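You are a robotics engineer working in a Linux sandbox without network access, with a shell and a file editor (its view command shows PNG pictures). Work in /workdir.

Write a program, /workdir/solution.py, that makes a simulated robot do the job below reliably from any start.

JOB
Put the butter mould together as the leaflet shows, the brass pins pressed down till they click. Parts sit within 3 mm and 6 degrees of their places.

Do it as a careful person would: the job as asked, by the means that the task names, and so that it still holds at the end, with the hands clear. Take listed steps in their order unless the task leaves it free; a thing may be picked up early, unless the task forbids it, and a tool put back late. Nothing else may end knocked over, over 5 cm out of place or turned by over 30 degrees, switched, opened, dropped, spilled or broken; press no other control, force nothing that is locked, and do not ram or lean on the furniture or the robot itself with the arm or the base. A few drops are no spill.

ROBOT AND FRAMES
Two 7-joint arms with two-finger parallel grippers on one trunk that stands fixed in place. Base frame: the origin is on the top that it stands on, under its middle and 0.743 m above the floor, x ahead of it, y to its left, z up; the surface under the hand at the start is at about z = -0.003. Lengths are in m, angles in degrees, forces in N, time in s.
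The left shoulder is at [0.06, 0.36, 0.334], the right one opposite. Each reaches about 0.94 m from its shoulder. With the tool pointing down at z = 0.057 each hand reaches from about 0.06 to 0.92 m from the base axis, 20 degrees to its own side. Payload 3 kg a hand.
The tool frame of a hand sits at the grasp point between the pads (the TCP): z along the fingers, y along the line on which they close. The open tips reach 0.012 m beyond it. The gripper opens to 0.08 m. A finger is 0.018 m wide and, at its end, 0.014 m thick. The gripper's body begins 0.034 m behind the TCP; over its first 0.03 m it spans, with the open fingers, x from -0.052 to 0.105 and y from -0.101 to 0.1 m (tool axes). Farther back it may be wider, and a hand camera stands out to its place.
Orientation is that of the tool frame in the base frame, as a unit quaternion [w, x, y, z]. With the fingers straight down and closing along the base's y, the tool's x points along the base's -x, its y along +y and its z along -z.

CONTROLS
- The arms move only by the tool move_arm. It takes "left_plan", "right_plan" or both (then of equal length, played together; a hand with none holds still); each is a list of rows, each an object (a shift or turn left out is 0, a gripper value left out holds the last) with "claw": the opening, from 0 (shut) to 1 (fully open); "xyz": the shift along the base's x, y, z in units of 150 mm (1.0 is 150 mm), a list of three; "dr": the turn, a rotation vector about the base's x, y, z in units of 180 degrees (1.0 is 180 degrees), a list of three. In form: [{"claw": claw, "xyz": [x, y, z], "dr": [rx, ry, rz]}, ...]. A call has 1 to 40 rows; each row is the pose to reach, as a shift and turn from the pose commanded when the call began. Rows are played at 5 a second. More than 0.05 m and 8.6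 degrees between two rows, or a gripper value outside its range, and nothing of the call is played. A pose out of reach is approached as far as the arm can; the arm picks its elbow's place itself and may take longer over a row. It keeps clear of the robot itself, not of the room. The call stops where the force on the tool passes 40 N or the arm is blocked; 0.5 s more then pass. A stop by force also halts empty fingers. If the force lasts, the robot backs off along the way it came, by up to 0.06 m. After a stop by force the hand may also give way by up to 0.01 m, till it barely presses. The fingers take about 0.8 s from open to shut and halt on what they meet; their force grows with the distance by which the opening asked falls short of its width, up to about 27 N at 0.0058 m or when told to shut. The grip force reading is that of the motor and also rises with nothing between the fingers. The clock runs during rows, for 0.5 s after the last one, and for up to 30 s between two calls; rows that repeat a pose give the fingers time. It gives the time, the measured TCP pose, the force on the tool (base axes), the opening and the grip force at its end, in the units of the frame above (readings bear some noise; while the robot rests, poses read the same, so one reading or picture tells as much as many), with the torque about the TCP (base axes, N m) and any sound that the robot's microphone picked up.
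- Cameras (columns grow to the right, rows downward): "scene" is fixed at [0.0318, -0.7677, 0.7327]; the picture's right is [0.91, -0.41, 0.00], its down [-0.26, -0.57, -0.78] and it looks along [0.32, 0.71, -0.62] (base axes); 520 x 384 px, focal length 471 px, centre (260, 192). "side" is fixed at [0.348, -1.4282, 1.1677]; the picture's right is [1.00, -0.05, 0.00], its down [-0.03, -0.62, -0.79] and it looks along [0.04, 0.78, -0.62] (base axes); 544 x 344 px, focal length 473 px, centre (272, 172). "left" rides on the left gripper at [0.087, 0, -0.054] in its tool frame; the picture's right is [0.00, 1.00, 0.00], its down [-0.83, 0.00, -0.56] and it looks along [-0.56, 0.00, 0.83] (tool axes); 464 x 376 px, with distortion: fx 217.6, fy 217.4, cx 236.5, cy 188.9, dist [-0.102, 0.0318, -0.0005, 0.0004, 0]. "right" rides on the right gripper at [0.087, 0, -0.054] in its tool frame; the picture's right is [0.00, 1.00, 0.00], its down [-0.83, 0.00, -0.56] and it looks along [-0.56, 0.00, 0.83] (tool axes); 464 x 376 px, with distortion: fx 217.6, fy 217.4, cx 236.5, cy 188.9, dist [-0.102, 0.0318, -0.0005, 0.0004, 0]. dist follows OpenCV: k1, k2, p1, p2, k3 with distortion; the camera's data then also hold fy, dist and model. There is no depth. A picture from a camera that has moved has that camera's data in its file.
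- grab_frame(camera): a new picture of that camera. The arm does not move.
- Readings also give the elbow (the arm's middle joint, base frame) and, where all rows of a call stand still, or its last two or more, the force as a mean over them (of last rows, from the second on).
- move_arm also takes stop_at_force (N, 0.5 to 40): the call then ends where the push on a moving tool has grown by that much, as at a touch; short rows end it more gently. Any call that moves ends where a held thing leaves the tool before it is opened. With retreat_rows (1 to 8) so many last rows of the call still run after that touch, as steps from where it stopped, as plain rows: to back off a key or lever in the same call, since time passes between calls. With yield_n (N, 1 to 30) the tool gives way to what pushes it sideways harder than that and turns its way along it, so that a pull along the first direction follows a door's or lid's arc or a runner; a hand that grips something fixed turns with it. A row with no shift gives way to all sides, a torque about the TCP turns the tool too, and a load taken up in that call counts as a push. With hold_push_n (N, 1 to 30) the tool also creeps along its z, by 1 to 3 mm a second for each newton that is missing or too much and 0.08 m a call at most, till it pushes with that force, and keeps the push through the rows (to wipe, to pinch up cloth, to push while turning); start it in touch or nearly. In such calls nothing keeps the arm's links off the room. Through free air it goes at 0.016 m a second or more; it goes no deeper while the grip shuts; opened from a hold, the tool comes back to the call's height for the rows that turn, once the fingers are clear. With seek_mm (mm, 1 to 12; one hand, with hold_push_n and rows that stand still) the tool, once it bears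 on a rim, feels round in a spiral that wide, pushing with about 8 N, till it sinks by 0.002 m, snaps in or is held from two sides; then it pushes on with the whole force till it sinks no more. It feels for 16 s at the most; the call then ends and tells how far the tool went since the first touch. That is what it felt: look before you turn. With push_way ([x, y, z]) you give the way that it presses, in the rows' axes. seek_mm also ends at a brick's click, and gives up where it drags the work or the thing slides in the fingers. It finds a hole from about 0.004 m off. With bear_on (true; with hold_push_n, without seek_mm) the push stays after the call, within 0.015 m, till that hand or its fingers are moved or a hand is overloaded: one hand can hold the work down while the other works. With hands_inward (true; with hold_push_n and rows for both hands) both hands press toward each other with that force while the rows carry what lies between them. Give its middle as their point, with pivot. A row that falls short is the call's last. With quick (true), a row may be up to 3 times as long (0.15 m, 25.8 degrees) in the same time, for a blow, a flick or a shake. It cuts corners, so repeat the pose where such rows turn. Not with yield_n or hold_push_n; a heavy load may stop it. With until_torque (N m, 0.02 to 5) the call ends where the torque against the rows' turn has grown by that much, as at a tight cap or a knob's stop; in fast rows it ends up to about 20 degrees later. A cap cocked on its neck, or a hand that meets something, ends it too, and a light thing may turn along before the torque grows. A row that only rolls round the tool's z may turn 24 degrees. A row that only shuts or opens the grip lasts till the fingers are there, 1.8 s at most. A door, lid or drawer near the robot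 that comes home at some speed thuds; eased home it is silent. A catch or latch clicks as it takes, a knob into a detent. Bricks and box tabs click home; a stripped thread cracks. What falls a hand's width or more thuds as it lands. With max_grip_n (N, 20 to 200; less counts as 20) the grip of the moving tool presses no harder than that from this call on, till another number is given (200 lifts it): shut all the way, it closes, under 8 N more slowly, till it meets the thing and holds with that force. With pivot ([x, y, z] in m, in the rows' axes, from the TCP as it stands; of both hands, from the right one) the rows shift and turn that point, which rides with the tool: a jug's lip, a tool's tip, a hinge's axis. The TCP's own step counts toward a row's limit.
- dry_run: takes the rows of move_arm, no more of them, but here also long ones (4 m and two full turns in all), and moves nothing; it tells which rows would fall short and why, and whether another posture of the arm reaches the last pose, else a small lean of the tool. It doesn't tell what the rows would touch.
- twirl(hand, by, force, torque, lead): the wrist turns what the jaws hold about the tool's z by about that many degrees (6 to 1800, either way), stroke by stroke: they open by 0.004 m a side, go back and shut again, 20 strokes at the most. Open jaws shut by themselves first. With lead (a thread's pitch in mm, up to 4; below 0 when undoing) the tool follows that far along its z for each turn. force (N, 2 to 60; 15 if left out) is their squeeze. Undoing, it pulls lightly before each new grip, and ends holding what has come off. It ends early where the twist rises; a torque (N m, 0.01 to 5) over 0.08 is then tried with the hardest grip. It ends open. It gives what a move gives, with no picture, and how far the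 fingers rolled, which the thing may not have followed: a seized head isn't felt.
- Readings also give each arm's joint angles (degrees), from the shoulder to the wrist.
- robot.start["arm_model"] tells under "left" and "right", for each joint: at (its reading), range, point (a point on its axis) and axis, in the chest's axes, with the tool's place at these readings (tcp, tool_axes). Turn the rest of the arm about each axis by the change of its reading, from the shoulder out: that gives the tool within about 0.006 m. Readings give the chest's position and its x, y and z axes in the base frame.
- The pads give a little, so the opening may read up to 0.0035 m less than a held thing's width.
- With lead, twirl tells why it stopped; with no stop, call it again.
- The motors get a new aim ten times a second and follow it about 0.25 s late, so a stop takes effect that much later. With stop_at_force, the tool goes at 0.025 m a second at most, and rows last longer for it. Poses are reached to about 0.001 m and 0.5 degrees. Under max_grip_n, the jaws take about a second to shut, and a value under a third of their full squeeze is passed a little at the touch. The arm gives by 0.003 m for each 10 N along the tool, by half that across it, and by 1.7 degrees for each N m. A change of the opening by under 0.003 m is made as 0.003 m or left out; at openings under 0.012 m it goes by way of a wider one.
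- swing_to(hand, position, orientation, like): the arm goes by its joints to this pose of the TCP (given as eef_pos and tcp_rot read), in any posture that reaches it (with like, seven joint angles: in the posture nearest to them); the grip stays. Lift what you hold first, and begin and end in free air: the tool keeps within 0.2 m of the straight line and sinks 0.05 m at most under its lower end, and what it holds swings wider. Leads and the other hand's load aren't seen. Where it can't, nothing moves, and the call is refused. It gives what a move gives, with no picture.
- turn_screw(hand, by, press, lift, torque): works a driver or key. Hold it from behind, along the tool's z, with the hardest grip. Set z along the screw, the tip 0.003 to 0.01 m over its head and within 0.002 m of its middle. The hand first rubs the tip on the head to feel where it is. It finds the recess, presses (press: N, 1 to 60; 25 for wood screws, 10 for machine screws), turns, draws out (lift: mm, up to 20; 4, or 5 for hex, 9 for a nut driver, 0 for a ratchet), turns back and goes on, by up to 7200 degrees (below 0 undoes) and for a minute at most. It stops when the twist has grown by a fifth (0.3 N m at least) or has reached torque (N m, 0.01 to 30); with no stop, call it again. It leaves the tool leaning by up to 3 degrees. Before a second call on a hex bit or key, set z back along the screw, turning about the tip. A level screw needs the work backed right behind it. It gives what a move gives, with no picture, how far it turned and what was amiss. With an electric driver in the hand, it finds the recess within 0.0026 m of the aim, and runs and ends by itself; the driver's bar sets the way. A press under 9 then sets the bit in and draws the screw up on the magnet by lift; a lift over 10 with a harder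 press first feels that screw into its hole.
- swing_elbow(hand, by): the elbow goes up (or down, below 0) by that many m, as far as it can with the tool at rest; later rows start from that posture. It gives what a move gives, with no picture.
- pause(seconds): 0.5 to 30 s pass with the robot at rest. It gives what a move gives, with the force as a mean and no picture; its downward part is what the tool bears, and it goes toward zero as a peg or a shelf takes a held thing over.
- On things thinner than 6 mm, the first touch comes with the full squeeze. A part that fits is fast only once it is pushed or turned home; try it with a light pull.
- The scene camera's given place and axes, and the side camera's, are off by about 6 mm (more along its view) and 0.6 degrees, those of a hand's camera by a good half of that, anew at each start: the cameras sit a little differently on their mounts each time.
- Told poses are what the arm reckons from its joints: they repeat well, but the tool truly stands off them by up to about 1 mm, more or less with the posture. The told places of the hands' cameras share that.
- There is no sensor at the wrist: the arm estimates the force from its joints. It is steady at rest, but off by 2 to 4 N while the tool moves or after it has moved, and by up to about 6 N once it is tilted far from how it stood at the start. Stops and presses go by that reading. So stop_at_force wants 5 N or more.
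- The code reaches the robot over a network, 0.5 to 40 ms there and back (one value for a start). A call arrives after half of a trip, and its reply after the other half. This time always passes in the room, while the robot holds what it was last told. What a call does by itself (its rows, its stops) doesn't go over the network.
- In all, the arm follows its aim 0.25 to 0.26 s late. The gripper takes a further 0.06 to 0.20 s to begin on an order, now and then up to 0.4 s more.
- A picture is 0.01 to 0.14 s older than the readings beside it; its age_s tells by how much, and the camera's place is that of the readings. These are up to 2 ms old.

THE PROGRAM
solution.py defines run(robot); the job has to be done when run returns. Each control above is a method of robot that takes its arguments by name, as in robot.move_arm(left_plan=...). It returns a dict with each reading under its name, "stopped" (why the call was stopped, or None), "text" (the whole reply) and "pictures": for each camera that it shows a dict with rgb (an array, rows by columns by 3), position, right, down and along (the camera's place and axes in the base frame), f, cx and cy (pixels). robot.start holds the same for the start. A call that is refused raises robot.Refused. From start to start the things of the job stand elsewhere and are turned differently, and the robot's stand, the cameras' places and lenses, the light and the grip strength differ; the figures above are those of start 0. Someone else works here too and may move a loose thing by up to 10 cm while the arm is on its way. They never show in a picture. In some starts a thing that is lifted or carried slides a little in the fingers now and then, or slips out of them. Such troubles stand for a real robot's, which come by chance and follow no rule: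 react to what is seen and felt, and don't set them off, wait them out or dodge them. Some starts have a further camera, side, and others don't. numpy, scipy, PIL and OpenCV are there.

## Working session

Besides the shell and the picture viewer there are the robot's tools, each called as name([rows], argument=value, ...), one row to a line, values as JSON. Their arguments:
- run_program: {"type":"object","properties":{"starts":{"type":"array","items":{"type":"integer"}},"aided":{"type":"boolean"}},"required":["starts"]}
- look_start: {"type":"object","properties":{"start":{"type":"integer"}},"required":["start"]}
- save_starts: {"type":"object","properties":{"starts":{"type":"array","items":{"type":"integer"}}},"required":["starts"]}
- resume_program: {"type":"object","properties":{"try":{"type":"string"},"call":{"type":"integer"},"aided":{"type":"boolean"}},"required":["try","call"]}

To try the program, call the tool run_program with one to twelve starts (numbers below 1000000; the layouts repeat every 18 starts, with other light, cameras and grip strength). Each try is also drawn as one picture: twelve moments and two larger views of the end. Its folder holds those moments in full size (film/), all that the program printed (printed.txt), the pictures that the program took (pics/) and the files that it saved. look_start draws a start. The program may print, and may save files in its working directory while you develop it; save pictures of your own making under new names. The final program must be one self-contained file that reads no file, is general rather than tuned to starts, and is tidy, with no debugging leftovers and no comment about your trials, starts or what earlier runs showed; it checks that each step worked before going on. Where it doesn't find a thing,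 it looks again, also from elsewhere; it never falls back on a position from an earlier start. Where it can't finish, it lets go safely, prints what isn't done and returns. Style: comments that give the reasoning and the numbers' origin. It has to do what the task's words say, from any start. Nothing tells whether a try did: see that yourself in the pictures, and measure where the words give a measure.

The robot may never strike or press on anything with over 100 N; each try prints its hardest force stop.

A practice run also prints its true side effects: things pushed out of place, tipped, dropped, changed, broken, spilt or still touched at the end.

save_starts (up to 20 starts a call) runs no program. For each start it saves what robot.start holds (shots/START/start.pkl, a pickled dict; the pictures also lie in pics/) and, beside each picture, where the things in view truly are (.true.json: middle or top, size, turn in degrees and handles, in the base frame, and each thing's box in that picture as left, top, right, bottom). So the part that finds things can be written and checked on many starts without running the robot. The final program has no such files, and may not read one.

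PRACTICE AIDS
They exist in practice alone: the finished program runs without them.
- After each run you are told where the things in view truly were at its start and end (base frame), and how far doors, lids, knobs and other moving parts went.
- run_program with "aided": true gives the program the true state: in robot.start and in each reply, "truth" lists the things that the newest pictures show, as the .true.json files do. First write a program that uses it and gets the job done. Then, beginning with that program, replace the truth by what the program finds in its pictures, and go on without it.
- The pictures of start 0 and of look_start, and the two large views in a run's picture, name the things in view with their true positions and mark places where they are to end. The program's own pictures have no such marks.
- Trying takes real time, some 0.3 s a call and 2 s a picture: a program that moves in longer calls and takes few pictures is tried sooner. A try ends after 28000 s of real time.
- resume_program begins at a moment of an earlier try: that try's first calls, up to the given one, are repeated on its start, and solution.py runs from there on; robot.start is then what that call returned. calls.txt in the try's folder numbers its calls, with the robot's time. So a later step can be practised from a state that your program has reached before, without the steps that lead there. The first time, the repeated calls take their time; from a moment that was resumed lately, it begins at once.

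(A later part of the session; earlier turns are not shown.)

```bash
cd /workdir && cat src/d_arm.py
```

```text
# ---------------------------------------------------------------------------
# The arms
# ---------------------------------------------------------------------------

CAMERA = pose((0.087, 0, -0.054)) @ turn("y", -34)  # a hand camera in its tool frame, looking along z
# The foot and the leaning pole of the stand between the arms.
STAND = joined([boxes_around([cuboid(110, 110, (0, 60)), cuboid((-110, 70), 56, (60, 115))], 5 * MM),
                capsule(np.array([0, 0, 0.11]), (-0.12, 0, 0.9), 0.03)])


def hand_solids(opening):
    """Fingers and body of a hand in its tool frame, from the gripper's data and its looks."""
    w = opening / 2 / MM
    fingers = [cuboid(width, (w * s, (w + thick) * s), z) for s in BOTH
               for width, thick, z in ((20, 15, (-10, 12)), (21, 21, (-22, -10)), (23, 27, (-36, -22)))]
    body = [cuboid(46, 204, (-60, -34)), cuboid(64, 204, (-100, -60)), cuboid((-52, -20), 44, (-80, -45)),
            cuboid((78, 107), 26, (-78, -46)), cuboid((30, 100), 24, (-125, -70))]  # camera and its rod
    return fingers, body


def hand_boxes(opening, margin=MM):
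    """The hand, with a margin round the fingers, which are aimed by eye, and thrice that round the rest."""
    fingers, body = hand_solids(opening)
    return joined([boxes_around(fingers, margin), boxes_around(body, 3 * margin)])


def spun(v, axis, angle):
    """Vectors turned about a unit axis."""
    along, angle = (v @ axis)[..., None] * axis, angle[..., None]
    return along + np.cos(angle) * (v - along) + np.sin(angle) * np.cross(axis, v)


def angle_about(axis, u, v):
    """The turn about the axis that brings u nearest to v."""
    return np.arctan2(np.cross(u, v) @ axis, (u * v).sum(-1) - (u @ axis) * (v @ axis))


def angle_giving(axis, u, v, product, branch):
    """The turn of u about the axis after which u . v equals the product (NaN if there is none)."""
    most = norm(np.cross(u, axis), axis=-1) * norm(np.cross(v, axis), axis=-1) + 1e-12
    cosine = (product - (u @ axis) * (v @ axis)) / most
    return angle_about(axis, u, v) + branch * np.arccos(np.where(abs(cosine) <= 1, cosine, np.nan))


class Chain:
    """Kinematics and bulk of one arm, from robot.start["arm_model"]. Works on stacks of postures."""

    def __init__(self, model, chest):
        self.rest, self.limits = np.radians(model["at"]), np.radians(model["range"])
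        p = self.points = apply(chest, model["point"])
        a = np.array(model["axis"]) @ chest[:3, :3].T
        a = self.axes = a / norm(a, axis=1, keepdims=True)
        self.tool = chest @ pose(model["tcp"], Rotation.from_matrix(np.transpose(model["tool_axes"])).as_matrix())
        self.shoulder = p[0]
        self.twists = np.zeros((7, 4, 4))
        self.twists[:, :3, :3], self.twists[:, :3, 3] = np.cross(np.eye(3), a[:, None]), np.cross(p, a)
        forearm = p[4] + a[4] * ((p[3] - p[4]) @ a[4])
        flange = self.tool[:3, 2]
        # Capsules 0.1 to 0.13 m thick round the links and joint housings, by carrying joint.
        links = [(0, capsule(p[0] - (0, 0, 0.33), p[0], 0.06)),
                 (0, capsule(p[1] - 0.07 * a[1], p[1] + 0.07 * a[1], 0.065)),
                 *[(0, capsule(p[0] - (0, 0, 0.14), p[0] + 0.07 * s * a[1], 0.055)) for s in BOTH],
                 (1, capsule(p[1], p[2], 0.06)),
                 (2, capsule(p[3] - 0.06 * a[3], p[3] + 0.06 * a[3], 0.06)),
                 (3, capsule(forearm, p[4], 0.06)),
                 (4, capsule(p[5] - 0.08 * a[5], p[5] + 0.08 * a[5], 0.05)),
                 (6, capsule(p[6] - 0.05 * flange, p[6] - 0.14 * flange, 0.05))]
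        self.carrier, self.links = [j for j, _ in links], joined([c for _, c in links])
        # The arm's fixed foot is 0.14 m high and wide, and longer to the rear.
        self.foot = moved(pose(p[0] * (1, 1, 0)), boxes_around([cuboid((-90, 0), 6, (0, 100))], 0.07))

    def shifts(self, q):
        """How each link has moved from the rest posture: (n, 7, 4, 4)."""
        angle = (np.atleast_2d(q) - self.rest)[..., None, None]
        D = np.eye(4) + np.sin(angle) * self.twists + (1 - np.cos(angle)) * (self.twists @ self.twists)
        for j in range(1, 7):
            D[:, j] = D[:, j - 1] @ D[:, j]
        return D

    def forward(self, q):
        return self.shifts(q)[:, 6] @ self.tool

    def inverse(self, targets):
        """Postures (n, 48, 7) for n tool poses, each with a cost: infinite if it is not possible.

        The last joint is tried every 15 degrees. The other six then follow in closed
        form, in two branches, since axes 1 to 3 meet in the shoulder and 5 and 6 in the wrist.
        """
        a, (shoulder, elbow, wrist, flange) = self.axes, self.points[[0, 3, 4, 6]]
        back = (self.tool @ inv(targets))[:, None, None]  # takes each target to the rest pose

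        def backward(v, joints):
            v = (back[..., :3, :3] @ v[..., None])[..., 0]
            for j in joints:
                v = spun(v, a[j], d[j])
            return v

        across = np.cross((0, 0, 1), targets[:, None, None, :3, 3] - shoulder)
        across /= norm(across, axis=-1, keepdims=True)  # axes 4 and 6 of an upright arm
        d = {6: angle_about(a[6], backward(across, ()), a[5]) + np.radians(np.arange(0, 360, 15))[:, None]}
        reach = spun(backward(shoulder, ()) + back[..., :3, 3] - flange, a[6], d[6]) + flange - wrist
        fore, upper = wrist - elbow, shoulder - elbow
        bend = -np.sign(angle_about(a[3], fore, upper))
        d[3] = angle_giving(a[3], fore, upper, (fore @ fore + upper @ upper - (reach ** 2).sum(-1)) / 2, bend)
        folded = spun(upper, a[3], -d[3]) - fore
        d[5] = angle_giving(a[5], reach, a[4], folded @ a[4], np.array(BOTH))
        d[4] = angle_about(a[4], spun(reach, a[5], d[5]), folded)
        first, second = (backward(axis, (6, 5, 4, 3)) for axis in a[:2])
        d[2] = (angle_giving(a[2], first, a[1], 0, 1) + self.rest[2] + np.pi / 2) % np.pi - np.pi / 2 - self.rest[2]
        d[1] = angle_about(a[1], spun(first, a[2], d[2]), a[0])
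        d[0] = angle_about(a[0], spun(spun(second, a[2], d[2]), a[1], d[1]), a[1])
        q = self.rest + np.stack(np.broadcast_arrays(*(d[j] for j in range(7))), -1)
        centre = self.limits.mean(1)
        q = (q - centre + np.pi) % (2 * np.pi) - np.pi + centre
        spare = np.degrees(np.minimum(q - self.limits[:, 0], self.limits[:, 1] - q).min(-1))
        lean = np.degrees(np.arccos(np.clip(backward(across, (6, 5, 4)) @ a[3], -1, 1)))
        # An upright elbow, untwisted links and room to the joints' limits cost least.
        cost = (lean / 30) ** 2 + abs(q[..., 2]) / 4 + q[..., 4] ** 2 + np.maximum(0, 12 - spare) / 6
        cost = np.where((spare > 3) & (lean < 65), cost, np.inf)
        return q.reshape(-1, 48, 7), cost.reshape(-1, 48)

    def best(self, targets):
        q, cost = self.inverse(targets)
        return q[np.arange(len(q)), cost.argmin(1)], cost.min(1)

    def boxes(self, q, on_tool):
        D = self.shifts(q)
        links = Boxes(D[:, self.carrier] @ self.links.T, self.links.size)
        return joined([links, moved(D[:, 6] @ self.tool, on_tool)])

    def room(self, q, on_tool, obstacles):
        """Clearance of each posture from the obstacles and from the arm's own column."""
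        boxes = self.boxes(q, on_tool)
        boxes.size[5:9, 3] += 0.01  # the robot places its elbow itself, so the outer links need some play
        T, size = some(boxes, 7)
        column = clearance(Boxes(inv(self.shifts(q)[:, :1]) @ T, size), some(self.links, 0, 4))
        return np.minimum(clearance(some(boxes, 5), obstacles), column - 0.005)


@cache
def grasps(shape):
    """Ways to hold a part: tool poses in its frame, with their widths and a cost.

    The fingers come through any face of the grip box, 24 mm deep (a pad's length) or
    till 2 mm short of the far face. Best is upright and in the middle; where that
    leaves no room, the hand shifts along the part or tilts about the line it closes on.
    """
    middle, size = shape.grip.mean(0), np.ptp(shape.grip, axis=0)
    found = []
    for axes in Rotation.create_group("O").as_matrix():
        length, width, height = abs(size @ axes)
        if width > 0.07:
            continue
        shifts = (0,) if length < 0.05 else np.linspace(-1, 1, 3 if length < 0.1 else 5) * (length / 2 - 0.02)
        depths = min(0.024, height - 0.002) * np.array([1] if shape.is_round else [1, 0.6])
        for spin, shift, depth, tilt in itertools.product((0, 30, 60) if shape.is_round else (0,), shifts, depths,
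                                                          (0, 14, -14, 27, -27, 40, -40, 55, -55)):
            # Tilted, a corner of the 20 mm wide tip reaches deepest.
            reach = 0.012 * np.cos(np.radians(tilt)) + 0.01 * np.sin(np.radians(abs(tilt)))
            tool = pose(middle, axes) @ pose((shift, 0, depth - reach - height / 2)) @ turn("y", tilt)
            found.append((turn("z", spin) @ tool, width, abs(tilt) / 20 + abs(shift) / 0.02 + (depth < depths[0])))
    return [np.array(column) for column in zip(*found)]


class Arm:
    """One arm's controls. All arms share `readings`, the robot's latest reply."""

    def __init__(self, robot, hand, readings):
        self.robot, self.hand, self.readings = robot, hand, readings
        chest = pose(readings["chest position"], np.transpose(readings["chest axes"]))
        self.chain = Chain(readings["arm_model"][hand], chest)
        self.mount = Frame(None, pose(), play(3, 0.35))  # how its camera sits off the told pose
        self.parked = False
        self.failures = []  # tool poses that it could not get to
        self.clicked = False

    @property
    def T(self):
        w, x, y, z = self.readings[self.hand + "_tcp_rot"]
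        return pose(self.readings[self.hand + "_eef_pos"], Rotation.from_quat([x, y, z, w]).as_matrix())

    @property
    def joints(self):
        return np.radians(self.readings[self.hand + "_joint angles"])

    @property
    def opening(self):
        return self.readings[self.hand + "_gripper_width"]

    @property
    def force(self):
        return np.array(self.readings[self.hand + "_wrist_force"])

    @property
    def boxes(self):
        hand = hand_boxes(self.opening, 0)
        T, size = some(self.chain.boxes(self.joints, hand), 0, len(self.chain.carrier))
        return joined([Boxes(T[0], size), moved(self.T, hand)])  # the told pose is more exact than the model's

    def failure(self, target, why):
        """A setback to raise; the pose is remembered, so that the next plan is another."""
        self.failures.append(target)
        return Setback(f"the {self.hand} arm {why}")

    def aversion(self, targets):
        """Extra cost of tool poses over or under a failed one, fading out at 6 cm or about 35 degrees."""
        cost = np.zeros(len(targets))
        for gap in (targets - T for T in self.failures):
            cost += 12 * np.maximum(1 - norm(gap[:, :2, 3], axis=1) / 0.06 - norm(gap[:, :3, :3], axis=(1, 2)) / 0.85, 0)
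        return cost

    def play(self, rows, **options):
        reply = self.robot.move_arm(**{self.hand + "_plan": rows}, **options)
        self.readings.update(reply)
        self.clicked |= any(sound in str(reply.get("heard")) for sound in ("snap", "click"))

    def rows_to(self, target, step):
        shift, twist = (target - self.T)[:3, 3], to_vector(target @ inv(self.T))[3:]
        count = min(40, 1 + int(max(norm(shift) / step, np.degrees(norm(twist)) / 6)))
        return [{"xyz": (shift * t / 0.15).tolist(), "dr": (twist * t / np.pi).tolist()}
                for t in np.arange(1, count + 1) / count]

    def rehearse(self, target):
        """Make sure that the robot's own guard and joint limits allow a straight move."""
        if "fall short" in self.robot.dry_run(**{self.hand + "_plan": self.rows_to(target, 0.015)})["text"]:
            raise self.failure(target, "cannot reach down")

    def move(self, target, step=0.03, **options):
        """A straight move of the tool, `step` a row."""
        self.play(self.rows_to(target, step), **options)

    def set_opening(self, width):
        self.play([{"claw": min(1.0, float(width) / 0.08)}])

    def swing(self, goal, on_tool, obstacles):
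        """Go to a posture by a free way."""
        self.parked, target = False, self.chain.forward(goal)[0]
        for q in self.route(goal, on_tool, obstacles):
            T = self.chain.forward(q)[0]
            x, y, z, w = Rotation.from_matrix(T[:3, :3]).as_quat().tolist()
            try:
                self.readings.update(self.robot.swing_to(hand=self.hand, position=T[:3, 3].tolist(),
                                                         orientation=[w, x, y, z], like=np.degrees(q).tolist()))
            except self.robot.Refused:
                raise self.failure(T, "was refused its swing") from None
            if self.readings["stopped"]:
                raise self.failure(target, "was stopped on its way")

    def bearing(self, point):
        x, y = (point - self.chain.shoulder)[:2]
        return np.degrees(np.arctan2(y, x))

    def out(self, bearing, radius, height):
        """A frame at this bearing and distance from the shoulder, with x pointing outward."""
        return pose(self.chain.shoulder * (1, 1, 0)) @ turn("z", bearing) @ pose((radius, 0, height))

    def route(self, goal, on_tool, obstacles):
        """Postures to swing through: straight in the joints if that is free, else by way of high ones."""
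        chain = self.chain

        def is_free(a, b):
            q = np.linspace(a, b, 3 + int(abs(b - a).max() / 0.06))
            room, path = chain.room(q, on_tool, obstacles), chain.forward(q)[:, :3, 3]
            # 2 cm of room unless an end has less, and well inside swing_to's own limits
            # on straying and sinking, beyond which it would choose another way.
            return (room.min() >= min(0.02, room[0], room[-1]) - 1 * MM
                    and norm(path - np.linspace(path[0], path[-1], len(q)), axis=1).max() < 0.15
                    and path[:, 2].min() > path[[0, -1], 2].min() - 0.035)

        if is_free(self.joints, goal):
            return [goal]
        attitudes = [turn("z", spin - self.bearing(T[:3, 3])) @ pose(axes=T[:3, :3])
                     for T in chain.forward([self.joints, goal]) for spin in (0, 90, 180, 270)]
        places = [self.out(*p) for p in itertools.product(range(-140, 141, 20), (0.36, 0.5), (0.3, 0.42, 0.58))]
        targets = (np.array(places)[:, None] @ np.array(attitudes)).reshape(-1, 4, 4)
        q, cost = chain.best(targets)
        q = q[cost + self.aversion(targets) < 2]
        nodes = np.vstack([self.joints, goal, q[chain.room(q, on_tool, obstacles) > 0.03]])
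        length = norm((nodes[:, None] - nodes) * (1, 1, 1, 1, 0.5, 0.5, 0.3), axis=2) + 0.3
        for _ in range(300):
            before = dijkstra(length, indices=1, return_predecessors=True)[1]
            if before[0] < 0:
                break
            way = [0]
            while way[-1] != 1:
                way.append(before[way[-1]])
            blocked = [(i, j) for i, j in zip(way, way[1:]) if not is_free(nodes[i], nodes[j])]
            if not blocked:
                return nodes[way[1:]]
            for i, j in blocked:
                length[i, j] = length[j, i] = np.inf
        raise self.failure(chain.forward(goal)[0], "has no free way")
```

```bash
cd /workdir && cat -n src/e_job.py | sed -n 1,300p
```

```text
     1	# ---------------------------------------------------------------------------
     2	# The job
     3	# ---------------------------------------------------------------------------
     4	
     5	HOVER = 0.12  # straight moves begin this far over a grip or seat: more than a pin's length
     6	SPARE = 0.016  # the fingers open this much wider than the part
     7	TOUCH = 8  # N; twice the error of the force reading
     8	CATCH = 0.006  # a pin meets its catch this far from home
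     9	PRESS = 31  # N; a push fit takes up to about 25, and the force reading may be off by 6
    10	DETOUR = 5  # setting a part down to grip it anew costs as much as the most awkward direct grasp
    11	# In the table's frame: its top, and the walls' beams 2 cm behind it and 8 cm to its left.
    12	ROOM = boxes_around([cuboid(3000, 3000, (-100, 0)), cuboid((435, 900), 3000, (0, 2000)),
    13	                     cuboid(3000, (765, 1200), (0, 2000))])
    14	
    15	# One carry: who takes which part how, and where on which support it goes; postures are those at HOVER.
    16	# With no support, the part stays in its slot and serves to drag what it sits in to the spot.
    17	Carry = namedtuple("Carry", "cost arm part grasp width start support spot end")
    18	
    19	
    20	class Job:
    21	    def __init__(self, robot):
    22	        self.robot, readings = robot, dict(robot.start)
    23	        self.arms = self.left, self.right = [Arm(robot, hand, readings) for hand in ("left", "right")]
    24	        self.feet = joined([STAND] + [arm.chain.foot for arm in self.arms])
    25	        self.scene = Scene()
    26	        self.room = None  # boxes in the table's frame, once that is found
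    27	        self.base = None
    28	        self.doubtful = []  # things that have to be looked for before going on
    29	        self.seated = []
    30	
    31	    # -- getting about ------------------------------------------------------
    32	
    33	    def other(self, arm):
    34	        return self.left if arm is self.right else self.right
    35	
    36	    def load(self, arm):
    37	        return next((thing for thing in self.scene.things if thing.parent is arm), None)
    38	
    39	    def on_tool(self, arm):
    40	        part = self.load(arm)
    41	        return joined([hand_boxes(arm.opening)] + ([moved(part.local, part.shape.boxes)] if part else []))
    42	
    43	    def obstacles(self, arm, other_links=None, without=None):
    44	        """All that the arm could hit. Of the other arm, which can make way, maybe only the first links."""
    45	        # The robot's own guard keeps a hand nearly 1 cm off the other arm and 3 cm off the feet.
    46	        groups = [STAND, grown(some(self.other(arm).boxes, 0, other_links), 0.008)]
    47	        groups += [grown(each.chain.foot, 0.027) for each in self.arms]
    48	        groups += [thing.boxes for thing in self.scene.things if thing.parent is not arm and thing is not without]
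    49	        return joined(groups + ([moved(self.scene.table.T, self.room)] if self.room else []))
    50	
    51	    def rate(self, arm, targets, obstacles):
    52	        """Postures for these tool poses, and their costs; 4 cm of room are wanted."""
    53	        q, cost = arm.chain.best(targets)
    54	        possible = np.isfinite(cost)
    55	        room = arm.chain.room(q[possible], self.on_tool(arm), obstacles)
    56	        cost[possible] += np.where(room > 0, 150 * np.maximum(0.04 - room, 0), np.inf)
    57	        cost[possible] += abs(q[possible] - arm.joints).max(1) / 4
    58	        return np.nan_to_num(q), cost + arm.aversion(targets)
    59	
    60	    def swing(self, arm, goal):
    61	        arm.swing(goal, self.on_tool(arm), self.obstacles(arm))
    62	
    63	    def park(self, arm, keep_clear):
    64	        """Hold the hand high, away from the table's middle and the other arm, the shoulder turned off these boxes."""
    65	        outward = np.sign(arm.chain.shoulder[1])
    66	        places = itertools.product(range(-70, 141, 10), ((0.33, 0.55), (0.45, 0.55), (0.3, 0.75), (0.55, 0.45)))
    67	        targets = np.array([arm.out(bearing * outward, *place) @ DOWN for bearing, place in places])
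    68	        q, cost = self.rate(arm, targets, joined([self.obstacles(arm), grown(keep_clear, 0.025)]))
    69	        for point, distance in ((self.scene.table.T[:3, 3], 0.5), (self.other(arm).chain.shoulder, 0.85)):
    70	            cost += 15 * np.maximum(distance - norm(targets[:, :2, 3] - point[:2], axis=1), 0)
    71	        cost += abs(q[:, 0]) / 2 - 300 * clearance(some(arm.chain.boxes(q, self.on_tool(arm)), 1, 5), keep_clear, 0.04)
    72	        if np.isinf(cost.min()):
    73	            raise Setback(f"the {arm.hand} arm cannot make way")
    74	        self.swing(arm, q[cost.argmin()])
    75	        arm.parked = True
    76	
    77	    def travel(self, arm, goal):
    78	        """Swing to a posture, after the other arm has made way for that and for going down from there."""
    79	        other, (T, size) = self.other(arm), arm.chain.boxes(goal, self.on_tool(arm))
    80	        wanted = joined([Boxes(raised(T[0], -depth), size) for depth in (0, HOVER)])
    81	        if not other.parked or clearance(moved(pose()[None], some(other.boxes, 1)), wanted)[0] < 0.03:
    82	            self.park(other, wanted)
    83	        self.swing(arm, goal)
    84	
    85	    # -- looking ------------------------------------------------------------
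    86	
    87	    def picture(self, arm):
    88	        arm.readings.update(self.robot.pause(seconds=0.5))  # pictures lag the readings, so come to rest first
    89	        picture = self.robot.grab_frame(camera=arm.hand)["pictures"][arm.hand]
    90	        return View(picture, arm.mount, joined([self.feet, self.left.boxes, self.right.boxes]))
    91	
    92	    def look_at(self, point, distance, arms, slant=0, heading=None):
    93	        """A picture of the point by the best placed of the arms; the heading counts from its bearing."""
    94	        ways = np.array(list(itertools.product(range(-180, 180, 15), (0, 12, 24, 36, 48), (1, 1.25))))
    95	        penalty = abs(ways[:, 1] - slant) / 15 + 4 * (ways[:, 2] - 1)
    96	        if heading is not None:
    97	            penalty += abs((ways[:, 0] - heading + 180) % 360 - 180) / 30
    98	        options = []
    99	        for arm in arms:
   100	            targets = [pose(point) @ turn("z", arm.bearing(point) + yaw) @ turn("y", -lean) @ DOWN
   101	                       @ pose((0, 0, -distance * farther)) @ inv(CAMERA) for yaw, lean, farther in ways]
   102	            q, cost = self.rate(arm, np.array(targets), self.obstacles(arm, 1))
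   103	            options += zip(cost + penalty, q, itertools.repeat(arm))
   104	        cost, q, arm = min(options, key=lambda option: option[0])
   105	        if np.isfinite(cost):
   106	            with suppress(Setback):  # the callers make do with fewer pictures
   107	                self.travel(arm, q)
   108	                return [self.picture(arm)]
   109	        return []
   110	
   111	    def overview(self, heading=None):
   112	        """Four pictures along the table; from 0.42 m each shows about 0.8 x 0.5 m."""
   113	        stations = ((self.right, -0.45), (self.right, -0.1), (self.left, 0.4), (self.left, 0.1))
   114	        views = []
   115	        for arm, y in stations:
   116	            point = apply(self.scene.table.T, (0, y, 0))
   117	            views += self.look_at(point, 0.42, [arm], 0, heading) or self.look_at(point, 0.42, self.arms, 0, heading)
   118	        return views
   119	
   120	    def survey(self, attempt):
   121	        """Find the table and all things, and calibrate the cameras on them."""
   122	        scene, right = self.scene, self.right
   123	        for arm in self.arms:
   124	            arm.move(raised(arm.T, max(0.42 - arm.T[2, 3], 0)))  # well above the leaflet
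   125	        views = [self.picture(arm) for arm in self.arms]
   126	        # Till the walls are known only the right arm swings, drawn in over the table.
   127	        bearing = np.clip(right.bearing(right.T[:3, 3]), -40, 40)
   128	        for heading in np.array([90, 35, -30]) + 10 * attempt:
   129	            target = right.out(bearing, 0.36, 0.45) @ turn("z", heading - bearing) @ turn("y", 10) @ DOWN
   130	            q, cost = self.rate(right, target[None], self.obstacles(right))
   131	            if np.isfinite(cost[0]):
   132	                self.swing(right, q[0])
   133	                views.append(self.picture(right))
   134	        scene.things = []
   135	        fill = scene.find_table(views)
   136	        note('table', fill, to_vector(scene.table.T))  #DEV
   137	        if fill < 0.15:
   138	            raise Setback("the table was not found")
   139	        centre = scene.table.T[:3, 3]
   140	
   141	        def discover(shape, freedom, enough):
   142	            thing = Thing(shape, scene.table, pose(), freedom)
   143	            scene.things += [thing] + [Thing(part, thing, slot, SLOTTED) for part, slot in RACKS.get(shape, ())]
   144	            match = scene.find(thing, views, centre, TABLE[1] / 2)
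   145	            note('discover', thing, match, np.round([r[0] for r in scene.results], 2))  #DEV
   146	            if match < enough:
   147	                raise Setback(f"the {shape.name} was not found")
   148	            thing.freedom, thing.home = LYING, thing.local
   149	            return thing
   150	
   151	        # Till the things are known, keep above the tallest of them, the pins.
   152	        self.room = joined([ROOM, boxes_around([cuboid(*TABLE / MM, (0, 115))])])
   153	        leaflet = discover(LEAFLET, LYING + play((0, 0, 2), 0), 0.3)
   154	        views += self.overview(None if attempt == 0 else 120 * attempt)
   155	        scene.find_table(views)
   156	        scene.find(leaflet, views, leaflet.middle, 0.1)
   157	        note('table', to_vector(scene.table.T))  #DEV
   158	        self.base = discover(BASE, LYING + play((0, 0, 10), 0), SURE)
   159	        for arm, heading in itertools.product(self.arms, (-70, 70)):
   160	            views += self.look_at(self.base.middle, 0.27, [arm], 24, heading)
   161	        unknowns = [scene.table, self.left.mount, self.right.mount]
   162	        scene.adjust(views, unknowns + [self.base], (12, 8, 5, 3, 2))
   163	        scene.adjust(views, [leaflet], (12, 8, 5, 3))
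   164	        for shape in (LONG_DRAINER, SHORT_DRAINER, PRESSER, BLOCK, YOKE, YOKE):
   165	            discover(shape, LYING, SEEN)
   166	        scene.things.remove(leaflet)  # its model is too rough to calibrate on
   167	        scene.adjust(views[5:], unknowns + scene.things + views[5:], (5, 3, 2, 2))
   168	        scene.things.append(leaflet)
   169	        self.room = ROOM
   170	        note('calibrated', *unknowns, *scene.things)  #DEV
   171	
   172	    def observe(self, arm, wanted):
   173	        """Take a picture; measure the arm's load and the wanted thing, and notice what was moved."""
   174	        scene, view, part = self.scene, self.picture(arm), self.load(arm)
   175	        if part:
   176	            self.check_grip(arm)
   177	            scene.adjust([view], [part], (5, 3, 2, 2))
   178	            steady, offset = scene.match([part], [view])[0], part.offset
   179	            slides = itertools.product((0, -5, 5, -10, 10), (0, 6), (0, -7, 7))
   180	            starts = [(part.rest, part.offset + play((x, 0, z), (0, pitch, 0))) for x, z, pitch in slides]
   181	            match = scene.best_of(part, starts, [view], (10, 7, 4, 3, 2))
   182	            if match < steady + 0.03:
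   183	                part.offset = offset
   184	            note('held', part, match, steady)  #DEV
   185	        found = wanted is scene.table or scene.track(wanted, view)
   186	        for thing in scene.things:
   187	            if thing.parent is scene.table and thing is not wanted and thing.shape is not LEAFLET:
   188	                match, count = scene.match(scene.group(thing), [view])
   189	                if count > 50 and match < 0.3:
   190	                    scene.track(thing, view)
   191	        if not found:
   192	            self.doubtful.append(wanted)
   193	            raise Setback(f"the {wanted.shape.name} is not where it was")
   194	        return view
   195	
   196	    def seek(self, thing):
   197	        """Look for a thing that is gone from its place, from several sides, then all over the table."""
   198	        scene, centre, views = self.scene, thing.middle * (1, 1, 0), []
   199	        arms = [arm for arm in self.arms if not self.load(arm)]
   200	        before = (thing.rest, thing.offset)
   201	        for heading in (-60, 60, 180, None):
   202	            views += self.look_at(centre, 0.33, arms, 12, heading) if heading else self.overview()
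   203	            results = []
   204	            for rest in resting_poses(thing.shape) if thing.shape.grip is not None else [pose()]:
   205	                thing.put(scene.table, rest, LYING)
   206	                results.append((scene.find(thing, views, centre, 0.22 if heading else 0.8), thing.rest, thing.offset))
   207	            match, thing.rest, thing.offset = max(results, key=lambda result: result[0])
   208	            note('seek', thing, match, np.round([r[0] for r in results], 2))  #DEV
   209	            if match > SEEN:
   210	                return
   211	            thing.rest, thing.offset = before
   212	        raise Setback(f"the {thing.shape.name} was not found")
   213	
   214	    # -- planning -----------------------------------------------------------
   215	
   216	    def reach(self, arm, part, T, tools, widths):
   217	        """For the part at T, the cost of each grasp (infinite if not possible) and its posture at HOVER."""
   218	        around, itself = self.obstacles(arm, 1, part), moved(T, part.shape.boxes)
   219	        obstacles = joined([around, itself])
   220	        targets, lifts = T @ tools, np.array([raised(pose(), height) for height in (0, HOVER / 2, HOVER)])
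   221	        costs, postures = np.full(len(tools), np.inf), np.zeros((len(tools), 7))
   222	        from_above = (targets[:, 2, 2] < 0.1) & (abs(targets[:, 2, 1]) < 0.35)
   223	        for width in np.unique(widths.round(4)):
   224	            hand = hand_boxes(min(width + SPARE, 0.08))
   225	            index = np.flatnonzero(from_above & (widths.round(4) == width))
   226	            index = index[clearance(moved(targets[index], hand), obstacles, MM) > 0]
   227	            index = index[clearance(moved(targets[index], hand_boxes(width - 2 * MM)), around, MM) > 0]
   228	            if not len(index):
   229	                continue
   230	            q, cost = arm.chain.inverse((lifts @ targets[index, None]).reshape(-1, 4, 4))
   231	            q, cost = q.reshape(len(index), 3, -1, 7), cost.reshape(len(index), 3, -1).max(1)
   232	            for _ in range(4):  # the cheapest postures in turn, till one has room
   233	                rows = np.flatnonzero(np.isfinite(cost.min(1)) & np.isinf(costs[index]))
   234	                best = cost[rows].argmin(1)
   235	                room = arm.chain.room(q[rows, :, best].reshape(-1, 7), hand, obstacles).reshape(-1, 3).min(1)
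   236	                costs[index[rows]] = np.where(room > 0, cost[rows, best], np.inf)
   237	                postures[index[rows]], cost[rows, best] = q[rows, 2, best], np.inf
   238	        return costs + arm.aversion(targets), postures
   239	
   240	    def free_spots(self, part):
   241	        """Poses on the table in front of the robot, 9 cm clear of all things and apart from each other."""
   242	        table, shape = self.scene.table, part.shape
   243	        places = np.array([pose((x, y, 0)) for x in np.arange(-0.3, 0.31, 0.03) for y in np.arange(-0.57, 0.58, 0.03)])
   244	        places = places[(table.T @ places)[:, 0, 3] > 0.15]
   245	        others = joined([thing.boxes for thing in self.scene.things if thing is not part] + [self.feet])
   246	        places = places[clearance(moved(table.T @ places, boxes_around([cuboid(0, 0, (0, 10))], 0.09)), others) > 0]
   247	        # An arm is at its best about 0.5 m from its shoulder.
   248	        reaches = [norm((table.T @ places)[:, :2, 3] - arm.chain.shoulder[:2], axis=1) for arm in self.arms]
   249	        chosen = []
   250	        for place in places[norm(np.subtract(reaches, 0.5), axis=0).argsort()]:
   251	            if len(chosen) < 5 and all(norm(place - old) > 0.12 for old in chosen):
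   252	                chosen.append(place)
   253	        rests = [pose()] if part.T[2, 2] > 0.9 and shape is not PIN else resting_poses(shape)
   254	        return [place @ turn("z", yaw) @ rest for place in chosen for rest in rests for yaw in range(0, 360, 60)]
   255	
   256	    def plan(self, parts, seats):
   257	        """The cheapest carry of one of the parts to a seat, or to a spot from where that is easy.
   258	
   259	        Where no hand has room at a part or at a seat, it is a shift of that drainer or of the mould.
   260	        """
   261	        shape, table = parts[0].shape, self.scene.table
   262	        tools, widths, costs = grasps(shape)
   263	        if parts[0].parent in self.arms:  # only the grasp that it has will do for this carry
   264	            part, arm = parts[0], parts[0].parent
   265	            tools, widths, costs = np.r_[tools, [inv(part.local)]], np.r_[widths, arm.opening], np.r_[costs, 0]
   266	            takes = {(arm, part): (np.r_[np.full(len(costs) - 1, np.inf), 0], np.zeros((len(costs), 7)))}
   267	        else:
   268	            takes = {(arm, part): self.reach(arm, part, part.T, tools, widths) for arm in self.arms for part in parts}
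   269	            for part in parts:
   270	                if part.parent is not table and all(np.isinf(takes[arm, part][0].min()) for arm in self.arms):
   271	                    return self.plan_shift(part.parent, part.rest, shape)
   272	
   273	        def puts(support, spot):
   274	            return {arm: self.reach(arm, parts[0], support.T @ spot, tools, widths) for arm in self.arms}
   275	
   276	        def carries(support, spot, put, extra):
   277	            for (arm, part), (take, starts) in takes.items():
   278	                total = costs + take + put[arm][0] + extra
   279	                k = total.argmin()
   280	                yield Carry(total[k], arm, part, tools[k], widths[k], starts[k], support, spot, put[arm][1][k])
   281	
   282	        options, seating = [], {arm: np.inf if seats else 0 for arm in self.arms}
   283	        for seat in seats:
   284	            ways = [(seat @ E, puts(self.base, seat @ E)) for E in equal_turns(shape)]
   285	            if all(np.isinf(put[arm][0].min()) for _, put in ways for arm in self.arms) and len(takes) > 1:
   286	                return self.plan_shift(self.base, seat, shape)
   287	            for spot, put in ways:
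   288	                options += carries(self.base, spot, put, 0)
   289	                seating = {arm: np.minimum(seating[arm], put[arm][0]) for arm in self.arms}
   290	        for spot in self.free_spots(parts[0]):
   291	            if any(option.cost < DETOUR + 2 for option in options):
   292	                break
   293	            put = puts(table, spot)
   294	            onward = min((costs + put[arm][0] + seating[arm]).min() for arm in self.arms)
   295	            options += carries(table, spot, put, DETOUR + onward)
   296	        if all(np.isinf(option.cost) for option in options):
   297	            raise Setback(f"no way was found to bring the {shape.name} to its seat")
   298	        return min(options, key=lambda option: option.cost)
   299	
   300	    def plan_shift(self, support, slot, shape):
```

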